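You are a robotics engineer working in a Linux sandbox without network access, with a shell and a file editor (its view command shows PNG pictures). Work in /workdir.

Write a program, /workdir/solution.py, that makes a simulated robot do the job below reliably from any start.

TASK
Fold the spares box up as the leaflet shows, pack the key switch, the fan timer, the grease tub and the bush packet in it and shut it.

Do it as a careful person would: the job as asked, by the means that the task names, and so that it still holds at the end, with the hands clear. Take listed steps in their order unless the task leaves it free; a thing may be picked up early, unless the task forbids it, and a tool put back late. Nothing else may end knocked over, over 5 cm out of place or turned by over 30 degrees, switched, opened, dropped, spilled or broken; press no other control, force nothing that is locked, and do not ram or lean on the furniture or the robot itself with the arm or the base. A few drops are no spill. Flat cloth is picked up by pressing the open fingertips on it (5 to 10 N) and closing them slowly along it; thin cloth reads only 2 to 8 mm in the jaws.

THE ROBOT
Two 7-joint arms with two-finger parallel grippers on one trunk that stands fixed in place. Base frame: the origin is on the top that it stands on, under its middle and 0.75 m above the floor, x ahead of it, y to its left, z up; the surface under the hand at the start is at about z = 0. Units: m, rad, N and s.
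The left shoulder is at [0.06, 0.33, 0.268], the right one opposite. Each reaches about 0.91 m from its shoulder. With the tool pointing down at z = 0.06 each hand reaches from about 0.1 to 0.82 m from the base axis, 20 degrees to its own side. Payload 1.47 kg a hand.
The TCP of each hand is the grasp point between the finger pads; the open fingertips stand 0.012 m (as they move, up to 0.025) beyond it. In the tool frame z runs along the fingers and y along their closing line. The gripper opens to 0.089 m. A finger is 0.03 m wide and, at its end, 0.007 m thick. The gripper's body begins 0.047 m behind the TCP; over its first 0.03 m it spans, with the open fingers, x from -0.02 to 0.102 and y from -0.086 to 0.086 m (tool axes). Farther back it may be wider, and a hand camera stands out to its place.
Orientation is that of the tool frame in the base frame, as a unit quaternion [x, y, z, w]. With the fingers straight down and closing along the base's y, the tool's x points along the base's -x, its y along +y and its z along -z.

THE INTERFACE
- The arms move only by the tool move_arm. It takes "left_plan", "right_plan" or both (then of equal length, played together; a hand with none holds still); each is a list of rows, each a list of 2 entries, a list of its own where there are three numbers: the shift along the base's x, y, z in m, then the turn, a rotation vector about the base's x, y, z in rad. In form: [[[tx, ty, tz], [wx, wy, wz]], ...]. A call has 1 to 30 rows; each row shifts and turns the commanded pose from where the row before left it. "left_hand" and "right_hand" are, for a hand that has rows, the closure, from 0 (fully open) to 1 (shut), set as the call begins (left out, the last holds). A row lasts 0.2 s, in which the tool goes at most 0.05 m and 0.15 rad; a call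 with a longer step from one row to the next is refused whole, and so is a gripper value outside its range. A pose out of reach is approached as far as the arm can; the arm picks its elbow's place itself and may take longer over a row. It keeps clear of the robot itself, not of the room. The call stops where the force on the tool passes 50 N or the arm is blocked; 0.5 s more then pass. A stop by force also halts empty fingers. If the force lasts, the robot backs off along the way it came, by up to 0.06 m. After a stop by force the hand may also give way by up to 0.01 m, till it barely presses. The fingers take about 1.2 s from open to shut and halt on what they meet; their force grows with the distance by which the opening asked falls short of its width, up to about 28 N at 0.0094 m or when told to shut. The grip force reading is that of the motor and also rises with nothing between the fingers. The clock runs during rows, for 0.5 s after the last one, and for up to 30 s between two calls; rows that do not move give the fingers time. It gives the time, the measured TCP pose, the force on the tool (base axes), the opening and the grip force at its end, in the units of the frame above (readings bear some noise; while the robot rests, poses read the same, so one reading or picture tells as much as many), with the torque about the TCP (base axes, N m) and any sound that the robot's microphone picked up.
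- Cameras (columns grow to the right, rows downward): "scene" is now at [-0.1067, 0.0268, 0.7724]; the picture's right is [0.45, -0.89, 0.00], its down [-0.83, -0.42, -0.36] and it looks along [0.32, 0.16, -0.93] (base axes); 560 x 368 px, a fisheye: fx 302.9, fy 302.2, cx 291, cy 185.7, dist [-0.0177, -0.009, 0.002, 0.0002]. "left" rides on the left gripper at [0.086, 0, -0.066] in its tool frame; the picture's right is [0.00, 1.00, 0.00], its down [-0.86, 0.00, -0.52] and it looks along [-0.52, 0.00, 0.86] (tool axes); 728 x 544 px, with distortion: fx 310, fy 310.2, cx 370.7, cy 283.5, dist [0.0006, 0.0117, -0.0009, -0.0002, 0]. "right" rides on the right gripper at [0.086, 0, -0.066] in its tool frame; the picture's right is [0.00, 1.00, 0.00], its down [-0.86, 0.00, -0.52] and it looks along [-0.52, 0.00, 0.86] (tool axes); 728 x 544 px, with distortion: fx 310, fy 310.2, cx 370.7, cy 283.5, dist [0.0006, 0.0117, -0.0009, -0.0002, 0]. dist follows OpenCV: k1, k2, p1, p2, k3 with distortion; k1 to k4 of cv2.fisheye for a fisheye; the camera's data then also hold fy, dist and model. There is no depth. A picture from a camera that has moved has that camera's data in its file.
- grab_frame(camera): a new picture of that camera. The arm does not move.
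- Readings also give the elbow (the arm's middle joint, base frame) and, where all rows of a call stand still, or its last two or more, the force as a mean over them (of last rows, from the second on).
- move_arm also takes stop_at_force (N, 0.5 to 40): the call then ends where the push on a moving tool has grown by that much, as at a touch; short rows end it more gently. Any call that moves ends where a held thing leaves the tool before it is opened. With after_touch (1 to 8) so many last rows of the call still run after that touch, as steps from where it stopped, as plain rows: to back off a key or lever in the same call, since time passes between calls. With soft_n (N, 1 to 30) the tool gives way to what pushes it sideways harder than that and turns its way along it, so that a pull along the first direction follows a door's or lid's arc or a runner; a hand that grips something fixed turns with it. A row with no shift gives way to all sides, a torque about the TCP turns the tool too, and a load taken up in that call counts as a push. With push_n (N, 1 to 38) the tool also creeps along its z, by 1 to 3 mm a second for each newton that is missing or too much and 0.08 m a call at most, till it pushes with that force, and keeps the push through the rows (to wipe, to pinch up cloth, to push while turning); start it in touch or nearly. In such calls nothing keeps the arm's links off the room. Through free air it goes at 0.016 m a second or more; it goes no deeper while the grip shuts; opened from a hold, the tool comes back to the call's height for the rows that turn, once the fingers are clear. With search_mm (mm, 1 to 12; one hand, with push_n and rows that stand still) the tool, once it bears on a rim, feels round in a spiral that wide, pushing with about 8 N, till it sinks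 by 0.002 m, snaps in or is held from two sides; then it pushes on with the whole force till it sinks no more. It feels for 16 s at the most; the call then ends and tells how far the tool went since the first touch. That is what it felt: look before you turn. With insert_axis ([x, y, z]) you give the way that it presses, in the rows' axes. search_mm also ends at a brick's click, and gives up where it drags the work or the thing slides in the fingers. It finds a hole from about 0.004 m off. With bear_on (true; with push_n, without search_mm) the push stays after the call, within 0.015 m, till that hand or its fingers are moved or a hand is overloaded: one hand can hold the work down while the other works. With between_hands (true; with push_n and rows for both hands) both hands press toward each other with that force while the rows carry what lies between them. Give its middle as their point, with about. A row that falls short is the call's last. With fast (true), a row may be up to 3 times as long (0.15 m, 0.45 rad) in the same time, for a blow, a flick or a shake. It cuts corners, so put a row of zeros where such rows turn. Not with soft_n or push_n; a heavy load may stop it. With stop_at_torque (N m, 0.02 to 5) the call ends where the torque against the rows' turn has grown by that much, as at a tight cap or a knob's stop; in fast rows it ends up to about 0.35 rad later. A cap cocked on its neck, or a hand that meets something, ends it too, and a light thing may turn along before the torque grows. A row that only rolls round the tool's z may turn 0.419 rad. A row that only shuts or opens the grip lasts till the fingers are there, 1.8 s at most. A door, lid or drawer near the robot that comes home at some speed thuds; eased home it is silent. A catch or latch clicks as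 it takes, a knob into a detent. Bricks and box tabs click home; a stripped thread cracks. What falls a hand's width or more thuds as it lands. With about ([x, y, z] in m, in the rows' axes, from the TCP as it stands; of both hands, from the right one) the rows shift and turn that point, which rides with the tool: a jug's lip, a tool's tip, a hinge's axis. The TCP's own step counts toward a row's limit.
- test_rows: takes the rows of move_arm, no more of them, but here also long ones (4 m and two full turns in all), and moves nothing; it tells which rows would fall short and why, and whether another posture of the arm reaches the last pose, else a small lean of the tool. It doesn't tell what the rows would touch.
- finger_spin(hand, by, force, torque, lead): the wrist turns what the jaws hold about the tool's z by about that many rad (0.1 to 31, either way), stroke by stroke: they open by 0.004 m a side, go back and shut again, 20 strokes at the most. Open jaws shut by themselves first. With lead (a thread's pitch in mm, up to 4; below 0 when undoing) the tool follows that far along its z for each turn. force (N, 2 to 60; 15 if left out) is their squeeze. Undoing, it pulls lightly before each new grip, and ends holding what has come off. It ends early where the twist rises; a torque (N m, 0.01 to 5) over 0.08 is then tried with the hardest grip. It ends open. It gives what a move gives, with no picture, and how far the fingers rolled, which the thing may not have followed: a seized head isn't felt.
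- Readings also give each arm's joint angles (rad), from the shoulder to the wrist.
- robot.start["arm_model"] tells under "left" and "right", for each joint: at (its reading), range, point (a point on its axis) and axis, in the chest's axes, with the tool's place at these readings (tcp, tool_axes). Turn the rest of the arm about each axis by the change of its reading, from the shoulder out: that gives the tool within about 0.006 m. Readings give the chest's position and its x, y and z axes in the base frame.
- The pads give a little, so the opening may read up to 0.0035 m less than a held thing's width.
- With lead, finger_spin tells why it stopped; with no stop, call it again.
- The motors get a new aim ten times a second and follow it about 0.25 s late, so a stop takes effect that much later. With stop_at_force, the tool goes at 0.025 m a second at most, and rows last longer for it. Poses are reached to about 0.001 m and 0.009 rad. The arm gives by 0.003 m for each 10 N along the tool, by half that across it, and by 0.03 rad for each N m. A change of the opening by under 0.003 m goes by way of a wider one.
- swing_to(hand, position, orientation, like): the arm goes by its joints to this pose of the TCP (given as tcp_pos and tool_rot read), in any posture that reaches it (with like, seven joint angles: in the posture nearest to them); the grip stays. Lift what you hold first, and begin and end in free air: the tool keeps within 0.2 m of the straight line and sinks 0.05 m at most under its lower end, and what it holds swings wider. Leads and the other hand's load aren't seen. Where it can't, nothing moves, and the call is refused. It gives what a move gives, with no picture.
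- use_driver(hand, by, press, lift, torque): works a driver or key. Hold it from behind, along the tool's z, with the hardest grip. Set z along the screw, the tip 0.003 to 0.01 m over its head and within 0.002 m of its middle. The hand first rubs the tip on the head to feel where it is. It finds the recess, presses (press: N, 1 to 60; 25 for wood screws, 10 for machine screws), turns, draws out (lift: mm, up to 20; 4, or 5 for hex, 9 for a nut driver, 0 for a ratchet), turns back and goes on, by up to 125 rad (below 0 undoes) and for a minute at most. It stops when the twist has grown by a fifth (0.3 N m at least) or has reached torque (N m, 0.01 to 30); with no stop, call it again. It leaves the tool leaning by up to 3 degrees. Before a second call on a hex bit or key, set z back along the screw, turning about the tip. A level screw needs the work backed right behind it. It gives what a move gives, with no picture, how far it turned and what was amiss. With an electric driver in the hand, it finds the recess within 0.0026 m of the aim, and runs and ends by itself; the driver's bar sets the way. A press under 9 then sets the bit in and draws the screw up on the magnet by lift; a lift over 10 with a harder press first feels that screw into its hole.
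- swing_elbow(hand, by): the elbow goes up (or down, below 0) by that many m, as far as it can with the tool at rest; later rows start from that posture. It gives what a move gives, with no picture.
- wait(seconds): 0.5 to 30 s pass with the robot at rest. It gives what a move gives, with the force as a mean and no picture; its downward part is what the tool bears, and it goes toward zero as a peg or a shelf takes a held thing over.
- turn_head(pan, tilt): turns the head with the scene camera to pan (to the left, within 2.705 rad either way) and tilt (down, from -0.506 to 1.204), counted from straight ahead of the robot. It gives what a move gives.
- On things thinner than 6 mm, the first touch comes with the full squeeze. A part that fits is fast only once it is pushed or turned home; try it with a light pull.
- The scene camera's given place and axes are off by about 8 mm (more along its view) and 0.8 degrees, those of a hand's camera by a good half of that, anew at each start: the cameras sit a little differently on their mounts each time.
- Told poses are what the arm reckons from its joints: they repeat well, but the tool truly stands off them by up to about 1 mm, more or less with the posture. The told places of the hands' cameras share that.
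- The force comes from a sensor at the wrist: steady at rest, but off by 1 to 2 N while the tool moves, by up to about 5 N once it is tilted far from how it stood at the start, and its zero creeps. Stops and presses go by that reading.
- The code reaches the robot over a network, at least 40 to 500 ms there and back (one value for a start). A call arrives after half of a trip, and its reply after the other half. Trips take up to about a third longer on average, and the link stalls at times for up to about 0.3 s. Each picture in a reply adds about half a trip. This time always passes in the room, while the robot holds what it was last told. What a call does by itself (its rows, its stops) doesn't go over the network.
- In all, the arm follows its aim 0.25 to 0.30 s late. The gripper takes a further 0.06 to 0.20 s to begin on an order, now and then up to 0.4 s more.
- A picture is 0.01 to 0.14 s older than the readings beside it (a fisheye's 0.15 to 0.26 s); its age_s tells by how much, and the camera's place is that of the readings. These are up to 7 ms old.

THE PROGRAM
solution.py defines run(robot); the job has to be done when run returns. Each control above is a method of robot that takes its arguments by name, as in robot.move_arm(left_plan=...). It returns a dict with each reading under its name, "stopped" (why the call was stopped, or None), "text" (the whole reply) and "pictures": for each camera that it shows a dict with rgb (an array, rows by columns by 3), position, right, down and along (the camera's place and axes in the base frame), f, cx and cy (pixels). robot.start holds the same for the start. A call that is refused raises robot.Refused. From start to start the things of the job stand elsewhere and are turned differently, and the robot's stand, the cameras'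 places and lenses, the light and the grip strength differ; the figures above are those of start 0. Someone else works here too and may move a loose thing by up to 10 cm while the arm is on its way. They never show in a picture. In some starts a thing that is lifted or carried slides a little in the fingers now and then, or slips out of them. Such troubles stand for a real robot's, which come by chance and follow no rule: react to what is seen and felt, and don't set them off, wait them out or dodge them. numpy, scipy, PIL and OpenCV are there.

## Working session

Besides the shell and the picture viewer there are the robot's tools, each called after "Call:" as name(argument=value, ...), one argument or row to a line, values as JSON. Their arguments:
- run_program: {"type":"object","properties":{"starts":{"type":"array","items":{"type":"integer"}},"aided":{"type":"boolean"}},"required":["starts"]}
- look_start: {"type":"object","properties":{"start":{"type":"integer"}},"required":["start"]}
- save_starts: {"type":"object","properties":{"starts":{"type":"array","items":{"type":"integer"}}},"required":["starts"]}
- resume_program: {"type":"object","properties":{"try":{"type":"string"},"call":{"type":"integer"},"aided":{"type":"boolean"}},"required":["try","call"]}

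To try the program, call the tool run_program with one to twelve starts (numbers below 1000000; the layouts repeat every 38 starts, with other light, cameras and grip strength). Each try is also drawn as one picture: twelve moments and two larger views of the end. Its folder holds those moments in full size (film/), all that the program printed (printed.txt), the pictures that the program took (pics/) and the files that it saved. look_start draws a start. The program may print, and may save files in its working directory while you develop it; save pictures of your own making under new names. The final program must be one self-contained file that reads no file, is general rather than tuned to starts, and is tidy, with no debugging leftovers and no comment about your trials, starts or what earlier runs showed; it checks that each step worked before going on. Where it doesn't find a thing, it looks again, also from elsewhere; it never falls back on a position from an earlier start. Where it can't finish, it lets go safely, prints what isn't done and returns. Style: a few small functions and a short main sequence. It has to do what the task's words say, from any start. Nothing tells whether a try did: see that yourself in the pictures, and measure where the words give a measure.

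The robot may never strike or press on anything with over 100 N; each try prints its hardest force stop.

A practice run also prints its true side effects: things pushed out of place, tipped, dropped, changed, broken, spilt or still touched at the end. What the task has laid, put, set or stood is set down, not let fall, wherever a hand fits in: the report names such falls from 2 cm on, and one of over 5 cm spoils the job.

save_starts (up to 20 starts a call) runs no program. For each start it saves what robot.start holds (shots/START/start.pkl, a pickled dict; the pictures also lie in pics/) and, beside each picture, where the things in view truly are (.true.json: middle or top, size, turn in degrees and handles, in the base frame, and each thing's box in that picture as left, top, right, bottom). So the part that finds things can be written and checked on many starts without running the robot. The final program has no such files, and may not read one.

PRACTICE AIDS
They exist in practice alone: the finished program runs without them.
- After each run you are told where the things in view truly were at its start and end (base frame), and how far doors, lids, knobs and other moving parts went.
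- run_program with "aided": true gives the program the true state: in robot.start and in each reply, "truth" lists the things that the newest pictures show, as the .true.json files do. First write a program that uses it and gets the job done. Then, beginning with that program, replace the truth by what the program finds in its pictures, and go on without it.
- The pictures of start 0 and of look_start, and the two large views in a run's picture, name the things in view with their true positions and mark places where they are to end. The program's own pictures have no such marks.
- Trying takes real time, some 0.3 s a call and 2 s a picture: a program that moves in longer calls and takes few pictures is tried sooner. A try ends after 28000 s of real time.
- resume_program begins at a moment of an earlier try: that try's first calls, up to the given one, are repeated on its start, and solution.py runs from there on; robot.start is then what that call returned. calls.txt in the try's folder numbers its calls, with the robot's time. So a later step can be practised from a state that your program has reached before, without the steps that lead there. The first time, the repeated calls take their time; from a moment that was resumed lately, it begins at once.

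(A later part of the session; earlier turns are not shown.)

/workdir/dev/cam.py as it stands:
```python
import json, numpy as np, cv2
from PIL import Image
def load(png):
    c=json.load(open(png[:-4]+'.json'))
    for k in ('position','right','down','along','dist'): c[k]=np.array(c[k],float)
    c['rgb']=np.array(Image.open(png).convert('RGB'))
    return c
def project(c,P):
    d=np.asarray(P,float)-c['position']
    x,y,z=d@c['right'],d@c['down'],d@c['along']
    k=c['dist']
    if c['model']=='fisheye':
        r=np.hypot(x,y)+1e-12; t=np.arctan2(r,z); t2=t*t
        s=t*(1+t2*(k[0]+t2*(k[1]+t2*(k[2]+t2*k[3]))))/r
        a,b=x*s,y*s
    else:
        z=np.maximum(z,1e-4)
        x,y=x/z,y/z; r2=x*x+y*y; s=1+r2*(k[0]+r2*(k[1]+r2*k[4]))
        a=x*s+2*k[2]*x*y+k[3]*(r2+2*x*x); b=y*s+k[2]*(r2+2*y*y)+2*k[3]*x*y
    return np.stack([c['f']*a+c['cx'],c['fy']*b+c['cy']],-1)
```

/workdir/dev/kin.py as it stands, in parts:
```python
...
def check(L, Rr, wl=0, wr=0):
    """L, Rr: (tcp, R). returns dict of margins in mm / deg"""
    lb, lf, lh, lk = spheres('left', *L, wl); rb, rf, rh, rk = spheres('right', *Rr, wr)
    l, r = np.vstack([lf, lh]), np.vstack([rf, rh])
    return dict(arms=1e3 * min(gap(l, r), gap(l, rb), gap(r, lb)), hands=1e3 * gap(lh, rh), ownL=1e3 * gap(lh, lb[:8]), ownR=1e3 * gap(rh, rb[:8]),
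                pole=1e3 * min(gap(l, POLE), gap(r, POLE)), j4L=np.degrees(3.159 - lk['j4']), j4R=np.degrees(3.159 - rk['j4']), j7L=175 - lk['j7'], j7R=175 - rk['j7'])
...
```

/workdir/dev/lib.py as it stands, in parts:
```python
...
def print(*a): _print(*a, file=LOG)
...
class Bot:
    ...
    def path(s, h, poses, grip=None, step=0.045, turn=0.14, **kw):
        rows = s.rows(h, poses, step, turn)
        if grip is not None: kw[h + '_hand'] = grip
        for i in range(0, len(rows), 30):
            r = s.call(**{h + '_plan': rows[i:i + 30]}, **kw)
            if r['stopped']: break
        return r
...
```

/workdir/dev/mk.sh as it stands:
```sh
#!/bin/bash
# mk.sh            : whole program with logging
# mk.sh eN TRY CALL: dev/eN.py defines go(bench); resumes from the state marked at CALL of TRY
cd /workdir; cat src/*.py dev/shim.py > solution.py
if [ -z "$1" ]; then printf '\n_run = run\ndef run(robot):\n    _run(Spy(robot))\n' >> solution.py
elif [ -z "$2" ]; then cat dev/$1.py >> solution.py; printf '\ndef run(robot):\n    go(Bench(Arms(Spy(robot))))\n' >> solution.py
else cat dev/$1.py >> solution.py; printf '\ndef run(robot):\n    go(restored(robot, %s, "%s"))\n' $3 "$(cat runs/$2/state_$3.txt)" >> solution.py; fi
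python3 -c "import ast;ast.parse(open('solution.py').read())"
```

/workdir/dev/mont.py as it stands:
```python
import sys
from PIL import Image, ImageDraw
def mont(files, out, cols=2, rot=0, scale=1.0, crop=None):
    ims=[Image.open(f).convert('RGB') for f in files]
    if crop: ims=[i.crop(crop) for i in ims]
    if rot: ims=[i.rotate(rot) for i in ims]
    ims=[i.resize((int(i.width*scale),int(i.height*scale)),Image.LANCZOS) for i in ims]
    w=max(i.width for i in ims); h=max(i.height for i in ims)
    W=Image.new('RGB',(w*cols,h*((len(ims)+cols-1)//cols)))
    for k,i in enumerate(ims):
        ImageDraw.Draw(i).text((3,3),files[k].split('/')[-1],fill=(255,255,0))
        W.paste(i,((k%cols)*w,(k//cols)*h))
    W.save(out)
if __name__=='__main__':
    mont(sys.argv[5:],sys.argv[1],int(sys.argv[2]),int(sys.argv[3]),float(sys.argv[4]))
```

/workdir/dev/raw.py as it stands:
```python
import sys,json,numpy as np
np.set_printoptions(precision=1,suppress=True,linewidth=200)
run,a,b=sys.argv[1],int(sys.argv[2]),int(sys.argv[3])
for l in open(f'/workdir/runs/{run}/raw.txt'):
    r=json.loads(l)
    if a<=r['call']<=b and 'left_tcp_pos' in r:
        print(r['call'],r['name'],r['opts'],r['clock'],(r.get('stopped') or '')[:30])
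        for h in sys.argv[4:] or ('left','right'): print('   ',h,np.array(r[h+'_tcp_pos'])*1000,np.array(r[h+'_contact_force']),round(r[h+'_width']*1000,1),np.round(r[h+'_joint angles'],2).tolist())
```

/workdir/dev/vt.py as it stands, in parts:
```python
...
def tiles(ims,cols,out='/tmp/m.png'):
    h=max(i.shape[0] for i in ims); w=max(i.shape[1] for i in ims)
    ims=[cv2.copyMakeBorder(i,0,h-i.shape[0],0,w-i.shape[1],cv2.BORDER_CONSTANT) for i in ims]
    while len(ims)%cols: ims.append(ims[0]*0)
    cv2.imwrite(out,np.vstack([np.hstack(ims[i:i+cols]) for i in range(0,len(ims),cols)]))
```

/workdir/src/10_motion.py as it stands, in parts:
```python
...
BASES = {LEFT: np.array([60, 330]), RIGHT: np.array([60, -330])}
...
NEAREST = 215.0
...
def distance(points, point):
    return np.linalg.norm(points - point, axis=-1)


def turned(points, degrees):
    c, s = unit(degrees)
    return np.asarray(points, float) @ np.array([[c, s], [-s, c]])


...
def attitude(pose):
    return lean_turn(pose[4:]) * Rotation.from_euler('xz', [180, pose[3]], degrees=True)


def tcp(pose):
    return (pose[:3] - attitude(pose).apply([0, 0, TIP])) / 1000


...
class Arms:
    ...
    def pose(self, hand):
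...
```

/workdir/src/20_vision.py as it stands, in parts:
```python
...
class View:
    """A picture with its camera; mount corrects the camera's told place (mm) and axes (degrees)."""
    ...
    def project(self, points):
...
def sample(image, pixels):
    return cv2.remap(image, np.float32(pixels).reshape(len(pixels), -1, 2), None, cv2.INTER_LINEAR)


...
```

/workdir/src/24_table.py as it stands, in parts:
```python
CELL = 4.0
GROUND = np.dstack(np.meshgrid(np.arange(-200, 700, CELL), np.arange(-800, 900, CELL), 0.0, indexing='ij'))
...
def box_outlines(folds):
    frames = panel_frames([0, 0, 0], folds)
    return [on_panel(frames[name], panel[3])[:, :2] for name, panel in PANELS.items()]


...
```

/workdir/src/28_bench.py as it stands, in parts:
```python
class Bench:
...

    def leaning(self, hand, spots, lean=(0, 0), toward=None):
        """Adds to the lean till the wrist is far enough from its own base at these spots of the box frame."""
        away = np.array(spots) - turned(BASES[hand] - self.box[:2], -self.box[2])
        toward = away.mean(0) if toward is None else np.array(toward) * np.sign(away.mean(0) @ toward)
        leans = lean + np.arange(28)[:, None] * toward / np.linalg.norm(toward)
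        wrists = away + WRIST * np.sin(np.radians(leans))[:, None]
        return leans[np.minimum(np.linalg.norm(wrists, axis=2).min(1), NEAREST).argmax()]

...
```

```bash
cd /workdir; bash dev/mk.sh; cat > /tmp/t1.py <<'E'
import sys,os; sys.path[:0]=['/workdir','/workdir/dev']; os.chdir('/tmp')
import numpy as np, solution as S, kin
def P(p): return S.tcp(p), S.attitude(p).as_matrix()
class B(S.Bench):
    def __init__(s,box): s.box=np.array(box,float)
boxes=[(305,110,0),(305,40,0),(330,-20,0),(330,-75,-10),(305,-60,10),(270,110,0)]
def rad(b,spot,lean):
    p=b.pose(spot,0,0,lean); a=p[:2]-S.BASES['right']; return np.linalg.norm(a), p[4:]@a/np.linalg.norm(a)
print('far wing')
for spot,az,lean,pl in [((-30,-228),-45,(0,-18),0),((-65,-232),-45,(0,0),0),((-65,-232),-45,(0,0),10),((-65,-232),-45,(0,0),16),((-65,-210),-45,(0,0),10),((-65,-232),-90,(0,0),10),((-65,-232),0,(0,0),10),((-65,-190),-90,(0,0),10)]:
    out=[]
    for box in boxes:
        b=B(box); l=b.leaning('right',[spot],lean); pin=b.pose(spot,3,az,l); m={}
        for X,z,k in ((142,3,0),(115,30,0.3),(97,32,0.6),(72,15,1)):
            for kk,v in kin.check(P(b.pose((X,-178),z,-180,(pl*k,0))),P(pin)).items(): m[kk]=min(m.get(kk,1e9),v)
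        out.append(f"{m['arms']:3.0f}/{m['hands']:3.0f}/{m['ownR']:3.0f}")
    print(spot,az,lean,pl,*out)
print('front wall')
boxes=[(305,40,0),(320,-50,0),(310,-120,0),(314,-201,4),(260,-150,0),(350,-220,0)]
for mag,az in [(0,0),(22,0),(18,0),(14,0)]:
    out=[]
    for box in boxes:
        b=B(box); spot=(0,-56); a=b.pose(spot,0,0)[:2]-S.BASES['right']; t=S.turned(a/np.linalg.norm(a),-90-box[2])
        l=b.leaning('right',[spot],mag*t if mag else (0,-22)); pin=b.pose(spot,3,az,l); m={}
        for Y,z,az2,w in ((185,3,90,0),(60,62,90,0),(36,49,0,0),(64,40,0,0.058)):
            for kk,v in kin.check(P(b.pose((0,Y),z,az2)),P(pin),w).items(): m[kk]=min(m.get(kk,1e9),v)
        out.append(f"{m['arms']:3.0f}/{m['hands']:3.0f}/{m['ownR']:3.0f} {l.round()}")
    print(mag,az,*out)
E
python3 /tmp/t1.py
```

```text
far wing
(-30, -228) -45 (0, -18) 0  18/ 18/161  18/ 18/126  18/ 18/136  14/ 14/100  18/ 18/158  18/ 18/134
(-65, -232) -45 (0, 0) 0   6/  6/165   6/  6/117   6/  6/111 -13/-13/ 79   6/  6/119   6/  6/144
(-65, -232) -45 (0, 0) 10  18/ 18/165  18/ 18/117  18/ 18/111  -3/ -3/ 79  18/ 18/119  18/ 18/144
(-65, -232) -45 (0, 0) 16  28/ 28/165  28/ 28/117  28/ 28/111   5/  5/ 79  28/ 28/119  28/ 28/144
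(-65, -210) -45 (0, 0) 10   8/  8/182   8/  8/131   8/  8/119  -9/ -9/ 85   8/  8/118   8/  8/162
(-65, -232) -90 (0, 0) 10  22/ 22/138  22/ 22/108  22/ 22/111   3/  3/ 79  22/ 22/113  22/ 22/110
(-65, -232) 0 (0, 0) 10  22/ 22/169  22/ 22/124  22/ 22/121   4/  4/ 89  22/ 22/130  22/ 22/147
(-65, -190) -90 (0, 0) 10   1/  1/164   1/  1/123   1/  1/128 -11/-11/ 88   1/  1/116   1/  1/139
front wall
0 0  39/ 39/251 [  0. -22.]  39/ 39/208 [  0. -22.]  39/ 39/170 [  0. -22.]  39/ 39/170 [  0. -22.]  36/ 36/123 [  3. -20.]  39/ 39/197 [  0. -22.]
22 0  31/ 31/295 [ 17. -14.]  34/ 34/243 [ 14. -17.]  36/ 36/196 [ 12. -19.]  39/ 39/177 [  5. -22.]  36/ 36/139 [ 12. -19.]  39/ 39/204 [  4. -22.]
18 0  25/ 25/294 [ 14. -11.]  28/ 28/242 [ 12. -14.]  29/ 29/196 [  9. -15.]  32/ 32/176 [  4. -18.]  29/ 29/138 [  9. -15.]  32/ 32/203 [  3. -18.]
14 0  17/ 17/294 [11. -9.]  20/ 20/242 [  9. -11.]  22/ 22/195 [  7. -12.]  25/ 25/175 [  3. -14.]  22/ 22/137 [  7. -12.]  25/ 25/202 [  3. -14.]
```

```bash
cd /workdir; python3 - <<'E'
import re
p='src/28_bench.py'; s=open(p).read()
s=s.replace('''    def leaning(self, hand, spots, lean=(0, 0), toward=None):''','''    def leaning(self, hand, spots, lean=(0, 0), toward=None, least=NEAREST):''')
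s=s.replace("np.linalg.norm(wrists, axis=2).min(1), NEAREST).argmax()]","np.linalg.norm(wrists, axis=2).min(1), least).argmax()]")
open(p,'w').write(s)
E
bash dev/mk.sh; cat > /tmp/t1.py <<'E'
import sys,os; sys.path[:0]=['/workdir','/workdir/dev']; os.chdir('/tmp')
import numpy as np, solution as S, kin
def P(p): return S.tcp(p), S.attitude(p).as_matrix()
class B(S.Bench):
    def __init__(s,box): s.box=np.array(box,float)
boxes=[(305,110,0),(305,40,0),(330,-20,0),(330,-75,-10),(305,-60,10),(270,110,0),(280,-70,-10)]
def L(b,spot,lean): return b.leaning('right',[spot],lean,least=np.clip(S.distance(b.pose(spot,0,0)[:2],S.BASES['right']),215,340))
print('far wing')
for spot,az,lean,pl,al in [((-55,-232),-45,(0,-12),0,-178),((-55,-232),-90,(0,-12),0,-178),((-55,-232),-90,(0,-12),10,-178),((-55,-232),-60,(0,-15),8,-178),((-45,-232),-60,(0,-18),0,-178),((-45,-232),-60,(0,-18),10,-178),((-55,-232),-60,(0,-18),0,-172)]:
    out=[]
    for box in boxes:
        b=B(box); l=L(b,spot,lean); pin=b.pose(spot,3,az,l); m={}
        for X,z,k in ((142,3,0),(115,30,0.3),(97,32,0.6),(72,15,1)):
            for kk,v in kin.check(P(b.pose((X,al),z,-180,(pl*k,0))),P(pin)).items(): m[kk]=min(m.get(kk,1e9),v)
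        out.append(f"{m['arms']:3.0f} {l.round()}")
    print(spot,az,lean,pl,*out)
print('front wall')
boxes=[(305,40,0),(320,-50,0),(310,-120,0),(314,-201,4),(260,-150,0),(350,-220,0)]
for mag,az in [(22,0),(25,0)]:
    out=[]
    for box in boxes:
        b=B(box); spot=(0,-56)
        l=L(b,spot,(0,-mag)); pin=b.pose(spot,3,az,l); m={}
        for Y,z,az2,w in ((185,3,90,0),(60,62,90,0),(36,49,0,0),(64,40,0,0.058)):
            for kk,v in kin.check(P(b.pose((0,Y),z,az2)),P(pin),w).items(): m[kk]=min(m.get(kk,1e9),v)
        out.append(f"{m['arms']:3.0f} {l.round()}")
    print(mag,az,*out)
E
python3 /tmp/t1.py
```

```text
far wing
(-55, -232) -45 (0, -12) 0   3 [ 6. -5.]   7 [ 6. -8.]  14 [  3. -11.]   6 [10. -8.]  17 [  0. -12.]   1 [ 6. -4.] -26 [20. -1.]
(-55, -232) -90 (0, -12) 0  13 [ 6. -5.]  18 [ 6. -8.]  24 [  3. -11.]  17 [10. -8.]  27 [  0. -12.]  11 [ 6. -4.] -26 [20. -1.]
(-55, -232) -90 (0, -12) 10  19 [ 6. -5.]  24 [ 6. -8.]  33 [  3. -11.]  21 [10. -8.]  37 [  0. -12.]  16 [ 6. -4.]   2 [20. -1.]
(-55, -232) -60 (0, -15) 8  12 [ 7. -7.]  20 [  6. -10.]  28 [  4. -14.]  19 [ 10. -11.]  33 [  0. -15.]  10 [ 7. -5.]   1 [21. -4.]
(-45, -232) -60 (0, -18) 0  10 [ 8. -9.]  16 [  7. -13.]  24 [  3. -17.]  20 [  8. -15.]  27 [  0. -18.]   8 [ 8. -8.]   3 [19. -9.]
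(-45, -232) -60 (0, -18) 10  15 [ 8. -9.]  23 [  7. -13.]  32 [  3. -17.]  26 [  8. -15.]  35 [  0. -18.]  12 [ 8. -8.]  12 [19. -9.]
(-55, -232) -60 (0, -18) 0  16 [ 9. -8.]  23 [  7. -13.]  31 [  4. -17.]  24 [ 11. -14.]  35 [  0. -18.]  13 [ 8. -7.]   1 [21. -7.]
front wall
22 0  34 [  2. -19.]  27 [  9. -14.]  32 [  8. -17.]  39 [  1. -22.]  33 [  7. -18.]  39 [  1. -22.]
25 0  36 [  4. -20.]  31 [ 11. -16.]  37 [  9. -20.]  44 [  0. -25.]  37 [  8. -20.]  44 [  0. -25.]
```

```bash
cd /workdir; for r in 0 29 13 22; do awk '/== far side/{p=1} /== near side/{p=0} p' runs/044_start$r/log.txt | grep -v -E "pressed|scan|stopped in row [0-9]+ \(.*touch" | cut -c1-170 | head -19; echo; done
```

```text
[82] == far side t=144
[89] bear [-1.4 -4.5 33.9] [ 245.6 -173.1    2.6  -46.5   -0.8   -0.8]
[96] edge 0.3 [0.7 0.4] [9.4 1.3 1.6] 7.4 -2.2 [0. 0.]
[97] lifted 9.7 -0.6
[98] lifted 9.5 -0.9
[99] lifted 11.5 0.1
[104] held 149.8 [ 1.1  0.3 -0.1]
[110]   fit q=89 [ 289.  -129.    -0.9] err [-1.   1.   0.1] FS=27/28 FFE=-27/0 FBE=-27/0
[110] == far side t=190
[117] bear [-2.7 -2.4 33.5] [ 243.8 -172.6    2.1  -45.8   -0.7   -0.7]
[124] edge 0.3 [-8.9  2.7] [6.1 0.1 2.3] 10.2 0.4 [0. 0.]
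[125] lifted 3.4 -9.9
[126] lifted 2.6 -12.0
[127] lifted 1.0 -12.7
[132] held 162.5 [4.6 3.  5.9]
[139]   fit q=99 [ 287.8 -129.6   -0.7] err [-1.2  0.4  0.3] FS=90/91 FFE=-36/-36 FBE=-35/-36

[114] == far side t=236
[121] bear [ 0.1 -4.8 34. ] [ 200.  -233.7    2.8  -45.7    7.1    5.6]
[128] edge 0.0 [0.4 0.4] [9.6 1.3 1.1] 7.6 -2.7 [0. 0.]
[129] lifted 9.6 -0.6
[130] lifted 9.0 -1.3
[131] lifted 11.2 -0.3
[136] held 150.0 [ 0.5  0.3 -0.1]
[141]   fit q=87 [ 240.7 -188.3    0.7] err [0.7 0.7 0.7] FS=23/22 FFE=-29/0 FBE=-24/0
[141] == far side t=284
[148] bear [-2.3 -3.5 34.5] [ 197.1 -233.     3.1  -44.4    8.2    6.4]
[155] edge 0.3 [-3.1  3.6] [9.7 0.9 3.2] 9.4 -0.2 [0. 0.]
[156] lifted 7.4 -3.3
[157] lifted 5.6 -6.5
[158] lifted 0.5 -12.2
[163] held 164.3 [3.9 2.7 6.7]
[168]   fit q=94 [ 238.7 -189.1    1.1] err [-0.3 -0.1  0.1] FS=90/91 FFE=-35/-36 FBE=-35/-36

[79] == far side t=143
[86] bear [-3.6  1.3 33.3] [233.4 214.3   2.7  45.9   1.2  -0.8]
[93] edge 0.6 [-0.6  0.1] [9.8 0.5 1.1] 7.3 -1.6 [0. 0.]
[94] lifted 9.2 -0.7
[95] lifted 8.8 -1.2
[96] lifted 10.7 -0.3
[101] held 167.2 [ 2.4 -3.7 13.4]
[106]   fit q=99 [275.4 170.4  -0.3] err [-0.6  0.4  0.7] FS=86/87 FFE=-20/-20 FBE=-19/-20

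[93] == far side t=172
[100] bear [-2.4 -2.5 35. ] [ 211.  -200.     2.7  -46.1    2.4    2.4]
[107] edge 0.8 [-1.3  0.4] [8.7 0.2 1.6] 7.8 -1.4 [0. 0.]
[108] lifted 9.5 -0.5
[109] lifted 8.6 -0.8
[110] lifted 11.5 -0.0
[115] held 167.9 [ 3.3  3.9 13.6]
[120]   fit q=98 [ 254.1 -156.1   -0.3] err [-0.9 -0.1 -0.3] FS=86/87 FFE=-19/-18 FBE=-18/-18
```

```bash
cd /workdir; awk '/== front wall/{n++} n<2' runs/044_start15/log.txt | grep -E "survey|slide |carry|fit q|==" | cut -c1-130 | sed -E 's/ (FS|NS|FFE).*//' | tail -24; cat dev/vt.py | head -40; ls runs/044_start15/pics | head -20 | tr '\n' ' '
```

```text
[44] slide [ 320. -195.    0.] [ 45 138] [ -35 -255] 49 [ 320. -195.    0.] 8.0
[47]   fit q=99 [ 294.6 -198.2    8.6] err [-3.4  6.8 -0.4]
[55]   fit q=100 [ 311.2 -198.3    2.7] err [-2.8  7.7 -0.3]
[55] slide [ 320. -195.    0.] [ 45 138] [ -35 -255] 49 [ 320. -195.    0.] 8.0
[58]   fit q=100 [ 310.9 -198.4    2.7] err [-3.1  7.6 -0.3]
[66]   fit q=99 [ 314.9 -196.9    1.3] err [-3.1  7.1  0.3]
[87] slide [ 320. -195.    0.] [ 45 138] [ -35 -255] 49 [ 320. -195.    0.] 8.0
[90]   fit q=99 [ 317.5 -203.7    1.2] err [-0.5  0.3  0.2]
[98]   fit q=100 [ 318.7 -198.1    0.4] err [-1.3  0.9  0.4]
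[103]   fit q=99 [ 319.4 -198.     0.4] err [-0.6  1.   0.4]
[103] == far side t=205
[130]   fit q=99 [ 316.6 -197.7    1.2] err [-0.4  0.3  0.2]
[130] == near side t=250
[157]   fit q=97 [ 318.7 -198.4    1.8] err [-0.3  0.6 -0.2]
[157] == near back ear t=296
[168]   fit q=96 [ 317.  -193.5    0.9] err [-0.   0.5 -0.1]
[168] == far back ear t=319
[179]   fit q=95 [ 317.  -193.2    1.5] err [-1.   0.8  0.5]
[179] == far front ear t=342
[190]   fit q=97 [ 317.9 -193.9    1.2] err [-0.1  0.1  0.2]
[190] == near front ear t=364
[201]   fit q=97 [ 314.4 -201.5    3.8] err [-0.6  0.5 -0.2]
[201] == front wall t=387
[247]   fit q=97 [ 314.2 -201.4    3.8] err [ 0.2  0.6 -0.2]
"""offline helpers for the vision code"""
import sys, json, glob, time, numpy as np, cv2
sys.path.insert(0,'/workdir/dev')
from cam import load
NS={'log':lambda *a:None}
exec(''.join(open(f).read() for f in sorted(glob.glob('/workdir/src/[0-8]*.py'))),NS); globals().update(NS)
np.set_printoptions(precision=1,suppress=True,linewidth=200)
def overlay(view,box,folds,scale=1.0):
    im=np.ascontiguousarray(view.camera['rgb'][...,::-1]); im=cv2.resize(im,None,fx=scale,fy=scale,interpolation=cv2.INTER_CUBIC)
    fr=panel_frames(box,folds)
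    for name,(face,shown,found,edges,normals) in match_outline(view,box,folds,4).items():
        px=view.project(on_panel(fr[name],RIMS[name][0],face)); gap=np.sum((edges-px)*normals,1)
        for p,s,f,g in zip(px,shown,found,gap):
            if s: cv2.circle(im,tuple(np.round(((p+.5)*scale-.5)*16).astype(int).tolist()),20,(0,255,0) if f and abs(g)<1 else (0,255,255) if f and abs(g)<2 else (0,0,255),-1,cv2.LINE_AA,4)
    return im
def tiles(ims,cols,out='/tmp/m.png'):
    h=max(i.shape[0] for i in ims); w=max(i.shape[1] for i in ims)
    ims=[cv2.copyMakeBorder(i,0,h-i.shape[0],0,w-i.shape[1],cv2.BORDER_CONSTANT) for i in ims]
    while len(ims)%cols: ims.append(ims[0]*0)
    cv2.imwrite(out,np.vstack([np.hstack(ims[i:i+cols]) for i in range(0,len(ims),cols)]))
000_left.json 000_left.png 000_right.json 000_right.png 000_scene.json 000_scene.png 006_left.json 006_left.png 007_right.json 007_right.png 012_left.json 012_left.png 013_right.json 013_right.png 014_scene.json 014_scene.png 020_left.json 020_left.png 021_right.json 021_right.png 
```

```bash
cd /workdir; awk '/== front wall/{p=1} /== far wing/{p=0} p' runs/044_start13/log.txt | cut -c1-170 | sed -E 's/\(the readings.*//' | tail -34; grep -E "fit q" runs/044_start13/log.txt | sed -n 14,16p | cut -c1-150
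```

```text
[197] == front wall t=368
[203] pressed [-2.2 -3.5 22.9] [318.4 151.8   3.6  -2.3  -1.4 -22.8]
[204] bear [-3.4 -5.5 27. ] [318.5 151.9   3.5  -2.3  -1.5 -22.9]
[211] edge 0.4 [ 1.2 -0.2] [-2.1 10.1  4.2] 2.7 -1.2 [0. 0.]
[212] lifted 9.9 -0.5
[213] lifted 4.9 -1.3
[214] lifted 4.4 -2.4
[216] rolled [-0.3 -0.3  3.6]
[217] topped [-1.1  0.8  2.3] 49.0
[219] jaws 36 49 [-0.2 -0.9  1.9]
[220] jaws 36 49 [-0.3 -0.8  1.9]
[221] jaws 35 49 [-0.3 -1.   1.8]
[222] jaws 35 49 [ 0.  -0.2  1.7]
[223] jaws 35 41 [-0.7  0.3  2.9]
[224] jaws 35 38 [-1.5  0.2  4.6]
[225]   > stopped in row 2 (left hand): the held thing left the tool; the commanded pose is now the measured one
[225] jaws 38 32 [-0.6  0.2  2.7]
[226] jaws 43 24 [ 0.3 -0.2  4.6]
[227] jaws 48 18 [ 0.2 -1.6 -0.1]
[228]   > stopped in row 4 (left hand): the held thing left the tool; the commanded pose is now the measured one
[229] pinch 0 22.9 [-6.1 -9.  17.4]
[230] pinch 0 22.9 [-5.7 -8.3 17.5]
[231] pinch 0 22.9 [-6.1 -7.8 19.4]
[232] pinch 5 22.1 [ 0.6  3.  -0.3]
[233] pinch 8.5 22.1 [0.2 3.1 0. ]
[234] pinch 12 21.6 [0.2 3.3 0. ]
[235] pinch 36 35.9 [-0.8 -0.6  1.2]
[239] seated [-1.9  0.   3.3] 50.1
[243] scan 424 [297 295 301 308 372 404 414 376 387 380 411 414 418]
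[243]   fit q=93 [320.4 206.9  -2.4] err [ 0.4 -0.1  0.6] FS=87/87 NS=87/87 FFE=90/91 NFE=90/91 FBE=96/96 NBE=86/87 FW=96/42 WT=90/57 IW=90/38
[186]   fit q=98 [322.2 209.8  -3.6] err [ 0.2 -0.2  0.4] FS=84/85 NS=83/83 FFE=94/96 NFE=-16/-16 FBE=96/97 NBE=86/87
[197]   fit q=97 [319.5 205.6  -2.2] err [-0.5 -0.4 -0.2] FS=84/85 NS=84/85 FFE=94/96 NFE=92/92 FBE=96/97 NBE=86/87
[243]   fit q=93 [320.4 206.9  -2.4] err [ 0.4 -0.1  0.6] FS=87/87 NS=87/87 FFE=90/91 NFE=90/91 FBE=96/96 NBE=86/87 FW=96/42 WT=90/57 IW=90/38
```

```bash
cd /workdir; for r in 22 0 31; do awk '/== front wall/{p=1} /== far wing/{p=0} p' runs/044_start$r/log.txt | grep -v -E "pressed|bear|scan" | cut -c1-170 | sed -E 's/\(the readings.*//; s/; the commanded.*//; s/^\[[0-9]+\] +//; s/  +/ /g; s/FS=.*NBE=[0-9/]*//' | tr '\n' '|' | cut -c1-2600; echo; echo; done; python3 dev/raw.py 044_start13 226 229 left | cut -c1-120
```

```text
== front wall t=400|edge 0.3 [-0.6 0.4] [0.8 6.4 1.7] 4.5 2.0 [0. 0.]|lifted 6.1 -0.1|lifted 7.6 -1.5|lifted 5.4 -2.5|rolled [ 1.5 -0.4 3.7]|topped [ 0.4 -0.6 2.4] 49.9|jaws 36 49 [ 0.5 -1.4 2.7]|jaws 36 49 [-0.2 -1.2 2.6]|jaws 35 49 [-0.1 -0.9 2.8]|jaws 35 49 [-0.2 -0.7 2.7]|jaws 35 41 [-0.9 -0.8 5.5]|jaws 35 38 [-1.1 0.3 7.7]|jaws 38 32 [-0.7 1.2 8.7]|> stopped in row 3 (left hand): the held thing left the tool|jaws 43 24 [-0.1 -1.5 3.3]|jaws 48 18 [ 0.4 -1.8 4.9]|pinch 0 9.2 [-0.5 0.4 5. ]|pinch 0 9.2 [-0.9 0.3 4.9]|pinch 0 9.2 [-0.6 0.4 5. ]|pinch 5 9.2 [ 0.7 -1.2 -0.1]|pinch 8.5 9.2 [ 0.4 -0.4 -0.1]|pinch 12 12.0 [0.6 0. 0.2]|pinch 36 36.1 [0.5 0. 0.1]|> heard: click, click|seated [0.1 1. 2.1] 48.7|fit q=91 [ 282.9 -170.5 3.7] err [-1.1 0.5 -0.3]  FW=91/89 WT=97/90 IW=97/89|


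== front wall t=396|edge 0.5 [-3.9 -0.2] [1.2 4.3 0.1] 4.4 1.8 [0. 0.]|lifted 5.2 -1.7|lifted 4.4 -2.5|lifted 2.1 -5.3|rolled [ 0.4 -0.6 3.8]|topped [0.3 0.5 2.6] 50.2|jaws 36 49 [ 0.4 -1.3 3. ]|jaws 36 49 [1. 0.1 2.4]|jaws 35 49 [ 1.5 -0.8 2.5]|jaws 35 49 [0. 0.1 2.2]|> stopped in row 3 (right hand): the force on the tool passed its limit at 52 N |jaws 35 41 [0.5 0.4 3. ]|jaws 35 38 [-0.4 -0.3 6. ]|jaws 38 32 [-0.4 -0.3 6.1]|> stopped in row 3 (left hand): the held thing left the tool|jaws 43 24 [-0.1 -0.6 4.1]|jaws 48 18 [ 0.9 -2.4 4.7]|pinch 0 9.2 [0. 6.1 4.3]|pinch 0 9.2 [0.3 5.8 5.3]|pinch 0 9.2 [0.4 5.6 4.7]|pinch 5 9.2 [0.6 0.2 0.3]|pinch 8.5 9.5 [0.5 1. 0.1]|pinch 12 12.3 [ 0.8 0.4 -0.4]|pinch 36 36.4 [ 0.7 0.3 -0.2]|> heard: click, click|seated [0.1 1.3 2.4] 48.5|fit q=96 [ 317. -123.1 -2.9] err [ 0. -0.1 0.1]  FW=87/89 WT=81/90 IW=81/89|


== front wall t=381|> stopped in row 3 (right hand): the force on the tool passed its limit at 58 N |edge 0.4 [ 3.3 -0.1] [-0.9 6.1 1. ] 3.6 1.1 [0. 0.]|lifted 8.5 0.4|lifted 6.1 -0.9|lifted 4.3 -1.9|rolled [-0.2 -0.9 3.8]|topped [-0.2 -0.3 2.2] 49.6|jaws 36 49 [ 0. -1.6 2.3]|jaws 36 49 [-0.1 0.7 1.5]|jaws 35 49 [-0.3 -1.1 2.1]|jaws 35 49 [ 1.3 -0.9 2.1]|jaws 35 41 [-0.6 -1. 4.2]|jaws 35 38 [-1. 2.1 8.1]|jaws 38 32 [-1.6 1.8 10.6]|> stopped in row 3 (left hand): the held thing left the tool|jaws 43 24 [ 0.8 -0.5 1.4]|jaws 48 18 [-1.2 3.7 8.1]|> stopped in row 3 (left hand): the held thing left the tool|pinch 0 22.1 [-3.2 4.4 17.1]|pinch 0 22.1 [-2.8 4. 14.8]|pinch 0 21.8 [-3.4 4.8 17.4]|pinch 5 19.7 [-0.5 3. 2.6]|pinch 8.5 16.3 [0.3 3. 0.2]|pinch 12 16.3 [-0.1 2.9 1. ]|pinch 36 36.0 [ 0.7 -1.4 1.4]|seated [-1.2 0.1 3.4] 49.4|fit q=96 [322.8 -52.5 1.3] err [-1.2 0.5 0.3]  FW=49/47 WT=53/56 IW=52/50|== front wall t=458|rolled [-0.2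 -0.4 1.4]|topped [-0.3 0.2 1.2] 49.4|jaws 36 49 [ 0.3 -0.3 0.3]|jaws 36 49 [ 0.1 -0.6 0.5]|jaws 35 49 [ 0.1 -0.5 0.1]|jaws 35 49 [ 0.3 -1. -0.1]|jaws 35 41 [ 0.4 -0.8 0.2]|jaws 35 38 [ 0.1 -0.2 0.1]|jaws 38 32 [-0.1 -0.1 0. ]|jaws 43 24 [ 0.3 -0.7 1.3]|jaws 48 18 [ 0.3 -0.8 1.5]|pinch 0 0.0 [ 0. -0.3 0.7]|pinch 0 0.0 [-0.1 -0.2 0.9]|pinch 0 0.0 [ 0.1 -0.2 1.2]|pinch 5 4.1 [-0.6 -0.4 1.3]|pinch 8.5 7.5 [ 0.1 -0.4 1.1]|pinch 12 11.6 [-0.3 -0.4 0.9]|pinch 36 35.7 [-0.5 -0.5 0.6]|seated [-0.4 -0.1 0.6] 25.4|fit q=94 [321.2 -53.8 1.3] err [-0.8 0.2 0.3]  FW=29/24 WT=42/47 IW=43/43|== front wall t=524|> stopped in row 3 (right hand): the force on the tool passed its limit at 54 N |rolled [-0.1 -0.4 0.2]|topped [-0.1 -0.1 0.2] 41.6|jaws 36 49 [-0.2 -0.1 0.2]|jaws 36 49 [-0.1 -0.4 0.4]|jaws 35 49 [ 0. -0.3 0.3]|jaws 35 49 [ 0.2 -0.9 0.4]|jaws 35 41 [ 0.1 -0.6 0.1]|jaws 35 38 [-0.1 0. 0.3]|jaws 38 32 [ 0.3 -0.3 0.5]|jaws 43 24 [ 0.1 -0.3 0.4]|jaws 48 18 [ 0.1 -0.6 0.4]|pinch 0 0.0 [ 0.2 -0.2 1.1]|pinch 0 0.0 [ 0.2 -0.5 0.4]|pinch 0 0.0 [-0.2 -0.3 1.1]|pinch 5 4.1 [ 0. -0.6 0.4]|pinch 8.5 7.5 [-0.1 -0.6 0.9]|pinch 12 11.6 [-0.1 -0.9 1. ]|pinch 36 35.7 [ 0.8 -1.9 2.2]|seated [ 0.4 -0.1 0.4] 25.3|fit q=89 [322.8 -51.2 1.4] err [-1.2 -0.2 0.4]  FW=95/28 WT=90/44 IW=90/41|


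226 move_arm {'left_hand': 0.6292134831460674} 415.5 
    left [322.2 264.4  49.1] [ 0.3 -0.2  4.6] 32.8 [0.57, -0.3, -0.39, 2.95, -0.24, 0.49, 0.36]
227 move_arm {'left_hand': 0.6853932584269663} 417.4 
    left [321.6 267.1  41.7] [ 0.2 -1.6 -0.1] 28.3 [0.56, -0.27, -0.4, 2.96, -0.24, 0.45, 0.36]
228 move_arm {} 418.6 stopped in row 4 (left hand): 
    left [322.2 266.3  39.4] [ 0.  -2.4  0.2] 31.5 [0.57, -0.26, -0.4, 2.96, -0.23, 0.44, 0.35]
229 move_arm {'left_hand': 1.0} 419.9 
    left [323.1 270.7  35.9] [-6.1 -9.  17.4] 22.9 [0.57, -0.24, -0.42, 2.96, -0.22, 0.42, 0.32]
```

```bash
cd /workdir; cat > dev/room.py <<'E'
import sys,pickle,zlib,base64; sys.path.insert(0,'/workdir/dev')
from vt import *
ims=[]
for spec in sys.argv[1:]:
    run,call=spec.split(':'); st=pickle.loads(zlib.decompress(base64.b64decode(open(f'/workdir/runs/{run}/state_{call}.txt').read())))
    files=[f for f in sorted(glob.glob(f'/workdir/runs/{run}/pics/*.png')) if '/000' not in f and 'scene' not in f][:6]
    vs=[View(load(f),np.zeros(6)) for f in files]
    stack=np.array([sample(v.rgb,v.project(GROUND+[0,0,8])) for v in vs]); ok=stack.max(3)>45
    im=np.nanmedian(np.where(ok[...,None],stack,np.nan),0); im=np.nan_to_num(im).astype(np.uint8)[...,::-1].copy()
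    im=cv2.resize(im,None,fx=3,fy=3); room=cv2.resize(st['room'].astype(np.float32),None,fx=3,fy=3)
    im[np.abs(room)<0.8]=(0,0,255); im[np.abs(room+11)<0.8]=(255,0,255)
    for o in box_outlines(st['folds']):
        c=(st['box'][:2]+turned(o,st['box'][2])-GROUND[0,0,:2])/CELL*3+1; cv2.polylines(im,[np.round(c[:,::-1]).astype(np.int32)],True,(255,255,0))
    print(st['tray'],st['box'])
    ims.append(im[120:600,150:1150][::-1,::-1])
tiles(ims,1)
E
python3 dev/room.py 044_start15:201 2>&1 | grep -v -i warn
```

```text
  im=np.nanmedian(np.where(ok[...,None],stack,np.nan),0); im=np.nan_to_num(im).astype(np.uint8)[...,::-1].copy()
[216. 100.  82.] [ 314.4 -201.5    3.8]
```

View /tmp/m.png

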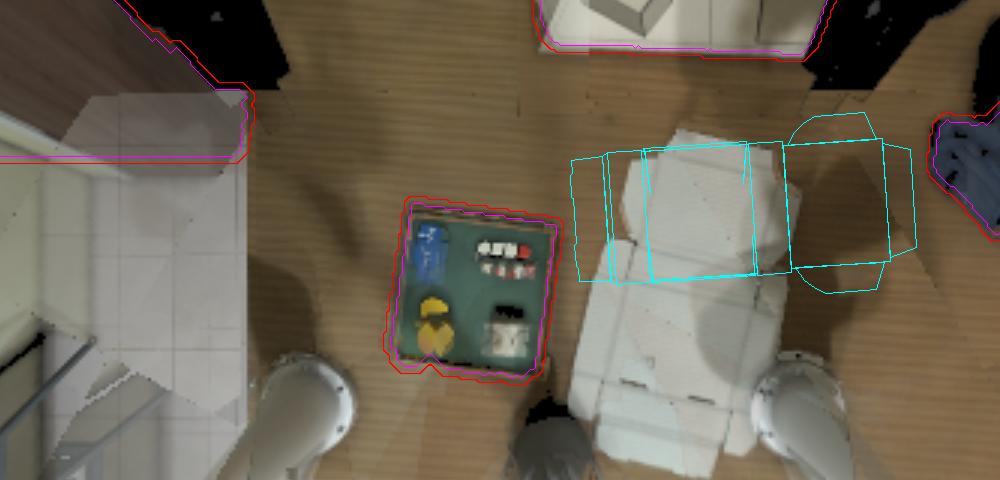

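```bash
cd /workdir; grep -h "heard" runs/04[1-4]_*/log.txt | sed -E 's/^\[[0-9]+\] +//' | sort | uniq -c; grep -h -i "click" runs/044_start22/raw.txt | python3 -c "
import sys,json
for l in sys.stdin:
    r=json.loads(l); print({k:v for k,v in r.items() if 'click' in str(v)}, list(r))"; awk '/== key switch/{p=1} p' runs/044_start0/log.txt | grep -v -E "scan" | cut -c1-150 | sed -E 's/\(the readings.*//; s/; the commanded.*//; s/^\[[0-9]+\] +//; s/  +/ /g; s/ FS=.*//' | tr '\n' '|' | cut -c1-3000
```

```text
      7 > heard: click, click
{'heard': 'click, click'} ['stopped', 'clock', 'left_tcp_pos', 'left_tool_rot', 'left_contact_force', 'left_moment', 'left_width', 'left_grip_force', 'left_joint angles', 'left_elbow', 'right_tcp_pos', 'right_tool_rot', 'right_contact_force', 'right_still pressing with', 'right_moment', 'right_width', 'right_grip_force', 'right_joint angles', 'right_elbow', "left joints allow a turn about the tool's z of", 'chest position', 'chest axes', 'head pan, tilt', 'heard', 'stopped in row 9 (left hand)', 'truth', 'call', 'name', 'opts']
== key switch t=735|thing [248. 240. 0.] 49.9|thing [248. 244. 10.] 69.4|still 0.2|thing [240. 200. 0.] 67.7|thing [240. 200. 0.] 63.9|still 77.8|truly key switch along/across [ 1. -2.] yaw 3.0 z [0.008, 0.036] tilt 0 age 0|down [240. 200. 14. 0. 0. -0.] 27.1 [0.8 1.1 1.2]|fit q=88 [350.6 15.9 -0. ] err [ 0.6 0.9 -0. ]|truly key switch along/across [194. 53.8] yaw -87.0 z [0.008, 0.036] tilt 0 age 0|== key switch t=766|thing [240. 200. 0.] 57.8|thing [240. 200. 0.] 66.1|still 78.2|truly key switch along/across [ 1. -2.] yaw 3.0 z [0.008, 0.036] tilt 0 age 0|down [240. 200. 14. 0. 0. -0.] 26.9 [-0.2 1.2 2.2]|fit q=86 [350.1 16.8 -0.1] err [ 0.1 1.8 -0.1]|truly key switch along/across [193.1 53.3] yaw -86.9 z [0.008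, 0.036] tilt 0 age 0|== key switch t=791|thing [240. 200. 0.] 71.5|thing [240. 200. 0.] 63.5|still 77.5|truly key switch along/across [ 1. -2.] yaw 3.0 z [0.008, 0.036] tilt 0 age 0|down [240. 200. 14. 0. 0. -0.] 27.2 [0.3 0.8 1.5]|fit q=89 [350.5 15.7 -0.1] err [ 0.5 0.7 -0.1]|truly key switch along/across [194.2 53.7] yaw -86.9 z [0.008, 0.036] tilt 0 age 0|== key switch t=810|thing [240. 200. 0.] 63.8|thing [240. 200. 0.] 68.6|still 78.0|truly key switch along/across [ 1. -2.] yaw 3.0 z [0.008, 0.036] tilt 0 age 0|down [240. 200. 14. 0. 0. -0.] 27.0 [0.1 0.9 1.3]|fit q=86 [350.3 15.8 -0. ] err [ 0.3 0.8 -0. ]|truly key switch along/across [194.1 53.4] yaw -87.0 z [0.008, 0.036] tilt 0 age 0|== key switch t=829|thing [240. 200. 0.] 55.9|thing [240. 200. 0.] 68.2|still 76.1|truly key switch along/across [ 1. -2.] yaw 3.0 z [0.008, 0.036] tilt 0 age 0|down [240. 200. 14. 0. 0. -0.] 27.2 [-0.8 1.1 3. ]|fit q=89 [350.5 15.8 -0.1] err [ 0.5 0.8 -0.1]|truly key switch along/across [194. 53.8] yaw -86.9 z [0.008, 0.036] tilt 0 age 0|== key switch t=852|thing [240. 200. 0.] 72.5|thing [240. 200. 0.] 63.5|still 76.5|truly key switch along/across [ 1. -2.] yaw 3.0 z [0.008, 0.036] tilt 0 age 0|down [240. 200. 14. 0. 0. -0.] 27.5 [0.2 1.4 1.5]|fit q=88 [350.6 16.6 -0.1] err [ 0.6 1.6 -0.1]|truly key switch along/across [193.3 53.8] yaw -86.9 z [0.008, 0.036] tilt 0 age 0|== key switch t=871|thing [240. 200. 0.] 62.7|thing [240. 200. 0.] 66.4|still 77.2|truly key switch along/across [ 1. -2.] yaw 3.0 z [0.008, 0.036] tilt 0 age 0|down [240. 200. 14. 0. 0. -0.] 27.1 [-0.2 0.2 1.3]|fit q=87 [350.5 16.4 -0.1] err [ 0.5 1.4 -0.1]|truly key switch along/across [193.5 53.7] yaw -86.9 z [0.008, 0.036] tilt 0 age 0|NOT DONE the key switch could not be packed|
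```

```bash
cd /workdir; ls runs/044_start0/pics/*.png | tail -36 | head -8 | tr '\n' ' '; cd runs/044_start0/pics; f=($(ls *_left.png | tail -4)); echo ${f[@]}; python3 /workdir/dev/mont.py /tmp/m.png 2 180 0.9 ${f[0]} ${f[2]}
```

```text
runs/044_start0/pics/467_left.png runs/044_start0/pics/470_left.png runs/044_start0/pics/473_left.png runs/044_start0/pics/475_left.png runs/044_start0/pics/481_left.png runs/044_start0/pics/482_right.png runs/044_start0/pics/487_left.png runs/044_start0/pics/490_left.png 562_left.png 565_left.png 567_left.png 573_left.png
```

View /tmp/m.png

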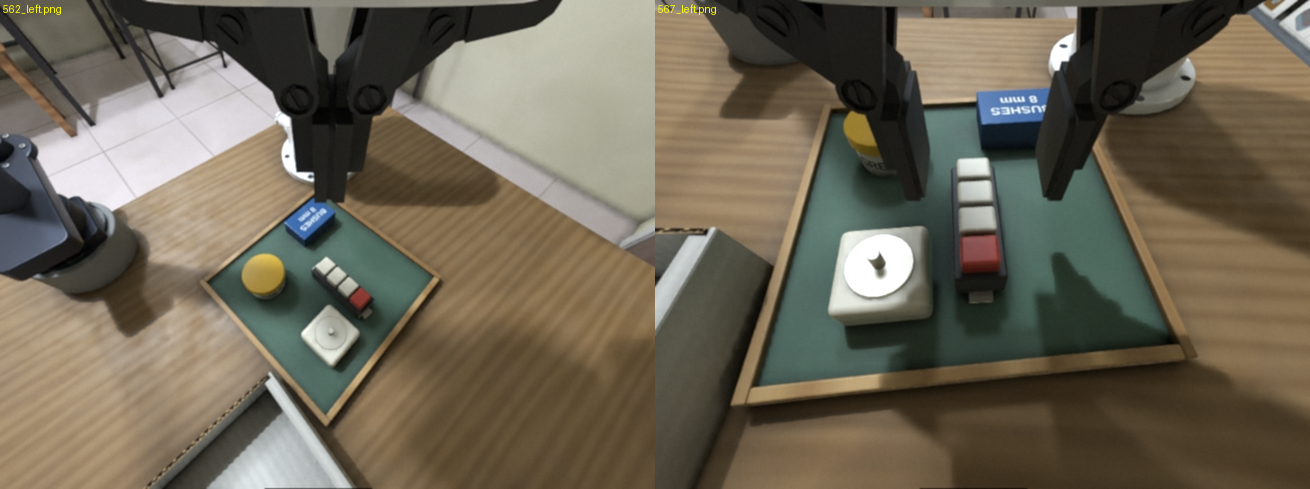

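```bash
cd /workdir; grep -l "left the tool" runs/041_*/log.txt; awk '/== key switch/{p=1} p' runs/041_start7/log.txt | grep -v -E "scan|fit q" | cut -c1-150 | sed -E 's/\(the readings.*//; s/; the commanded.*//; s/^\[[0-9]+\] +//; s/  +/ /g; s/ FS=.*//' | tr '\n' '|' | cut -c1-3500; ls runs/041_start7; cat runs/041_start7/printed.txt | tail -5
```

```text
runs/041_start7/log.txt
== key switch t=222|thing [312. 336. 15.] 60.5|thing [312. 336. 15.] 73.2|truly key switch along/across [-1.2 -0.7] yaw 2.0 z [0.008, 0.036] tilt 0 age 0|down [312. 336. 14. 15. 0. 0.] 34.9 [-1.2 -0.3 2. ]|truly key switch along/across [361.5 -63.2] yaw -72.6 z [0.008, 0.036] tilt 0 age 0|== key switch t=252|thing [304. 304. 15.] 51.4|thing [304. 304. 15.] 67.2|truly key switch along/across [1.2 0.7] yaw 3.0 z [0.008, 0.036] tilt 0 age 0|down [304. 304. 14. 15. 0. 0.] 13.6 [-0.2 -0.3 0.5]|grip 26.0 [-0.1 -0.3 0.4]|carried 26.0 [ 0.1 -0.4 0.2] [245.3 -57.7 71.7 90.7 0. -0.2]|set 0.0 26.0 [-0.3 -0.4 1. ]|snap [301. -45. 1.]|truly key switch along/across [1.1 0. ] yaw -0.6 z [0.003, 0.031] tilt 0 age 0|== fan timer t=296|thing [352. 256. 15.] 81.3|thing [352. 256. 15.] 54.4|truly fan timer along/across [-2.6 1.7] yaw 2.0 z [0.008, 0.04] tilt 0 age 0|down [352. 256. 14. 105. 0. 0.] 13.4 [-0.3 -0.1 0.4]|grip 44.0 [-0.2 -0.2 0.5]|> stopped in row 2 (left hand): the held thing left the tool|carried 0.0 [-0.3 -0.2 0.9] [349.5 244. 72.7 104.5 -0.2 0.3]|truly fan timer along/across [348.9 -50.7] yaw 15.4 z [0.008, 0.04] tilt 0 age 0|== fan timer t=330|thing [344. 268. 15.] 87.5|thing [344. 268. 15.] 78.0|truly fan timer along/across [-0.3 -1. ] yaw 1.0 z [0.008, 0.04] tilt 0 age 0|down [344. 268. 14. 15. 0. 0.] 14.2 [-0.7 0.1 0.5]|grip 44.0 [-0.7 0.1 0.4]|carried 44.0 [-0.9 -0.2 0. ] [297.4 -83.1 71.9 90.3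 -0.4 -0.2]|set 0.1 44.0 [-0.5 0.3 1.4]|snap [301. -45. 1.]|truly fan timer along/across [-0.4 -0.6] yaw -0.6 z [0.003, 0.035] tilt 0 age 0|== grease tub t=375|thing [264. 224. 15.] 74.8|thing [264. 224. 15.] 84.3|truly grease tub along/across [-3.4 1.2] yaw 2.0 z [0.008, 0.036] tilt 0 age 0|down [264. 224. 14. 75. 0. 0.] 13.8 [-0.6 0.2 0.7]|grip 45.6 [-0.4 0.1 0.6]|carried 45.6 [-0.8 0.2 0.2] [297.4 -26.5 71.9 90.6 -0. -0. ]|set -0.2 45.6 [-0.8 0.3 0.9]|snap [301. -45. 1.]|truly grease tub along/across [-4.4 -1.2] yaw 1.4 z [0.003, 0.031] tilt 0 age 0|== bush packet t=417|thing [224. 292. 5.] 51.4|thing [220. 304. 95.] 55.5|> right hand out of reach, approached as far as the arm can: row 7 (row 7: the arm would meet the other arm; short by 0.0 m and 0.122 rad)|thing [220. 300. 110.] 71.2|truly bush packet along/across [2.2 0.3] yaw -3.0 z [0.008, 0.03] tilt 0 age 0|down [220. 300. 14. 110. 0. 0.] 13.4 [0.6 0. 0.1]|grip 36.1 [0.8 0.2 0.5]|> stopped in row 1 (right hand): the held thing left the tool|truly bush packet along/across [354.5 129. ] yaw 19.4 z [0.008, 0.03] tilt 0 age 0|== bush packet t=466|thing [220. 300. 115.] 53.6|> stopped in row 28 (left hand): the arm was blocked (arm near the other arm)|> right hand out of reach, approached as far as the arm can: row 4 (row 4: the arm would meet the other arm; short by 0.012 m and 0.0 rad)|thing [220. 300. 110.] 72.8|truly bush packet along/across [-0.9 0.3] yaw 0.0 z [0.008, 0.03] tilt 0 age 0|down [220. 300. 14. 110. 0. 0.] 13.5 [0.6 0.3 0. ]|grip 36.1 [0.4 0.1 0. ]|carried 36.1 [ 0.6 0.4 -0.6] [353. -54.1 71.4 90.6 0.2 0. ]|set -0.3 36.1 [ 0.1 -0.7 0.9]|snap [301. -45. 1.]|truly bush packet along/across [-1.2 0.5] yaw 0.4 z [0.003, 0.025] tilt 0 age 0|
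calls.txt
film
film.png
log.txt
pics
printed.txt
raw.txt
solution.py
state_108.txt
state_125.txt
state_148.txt
state_169.txt
state_192.txt
state_215.txt
state_239.txt
```

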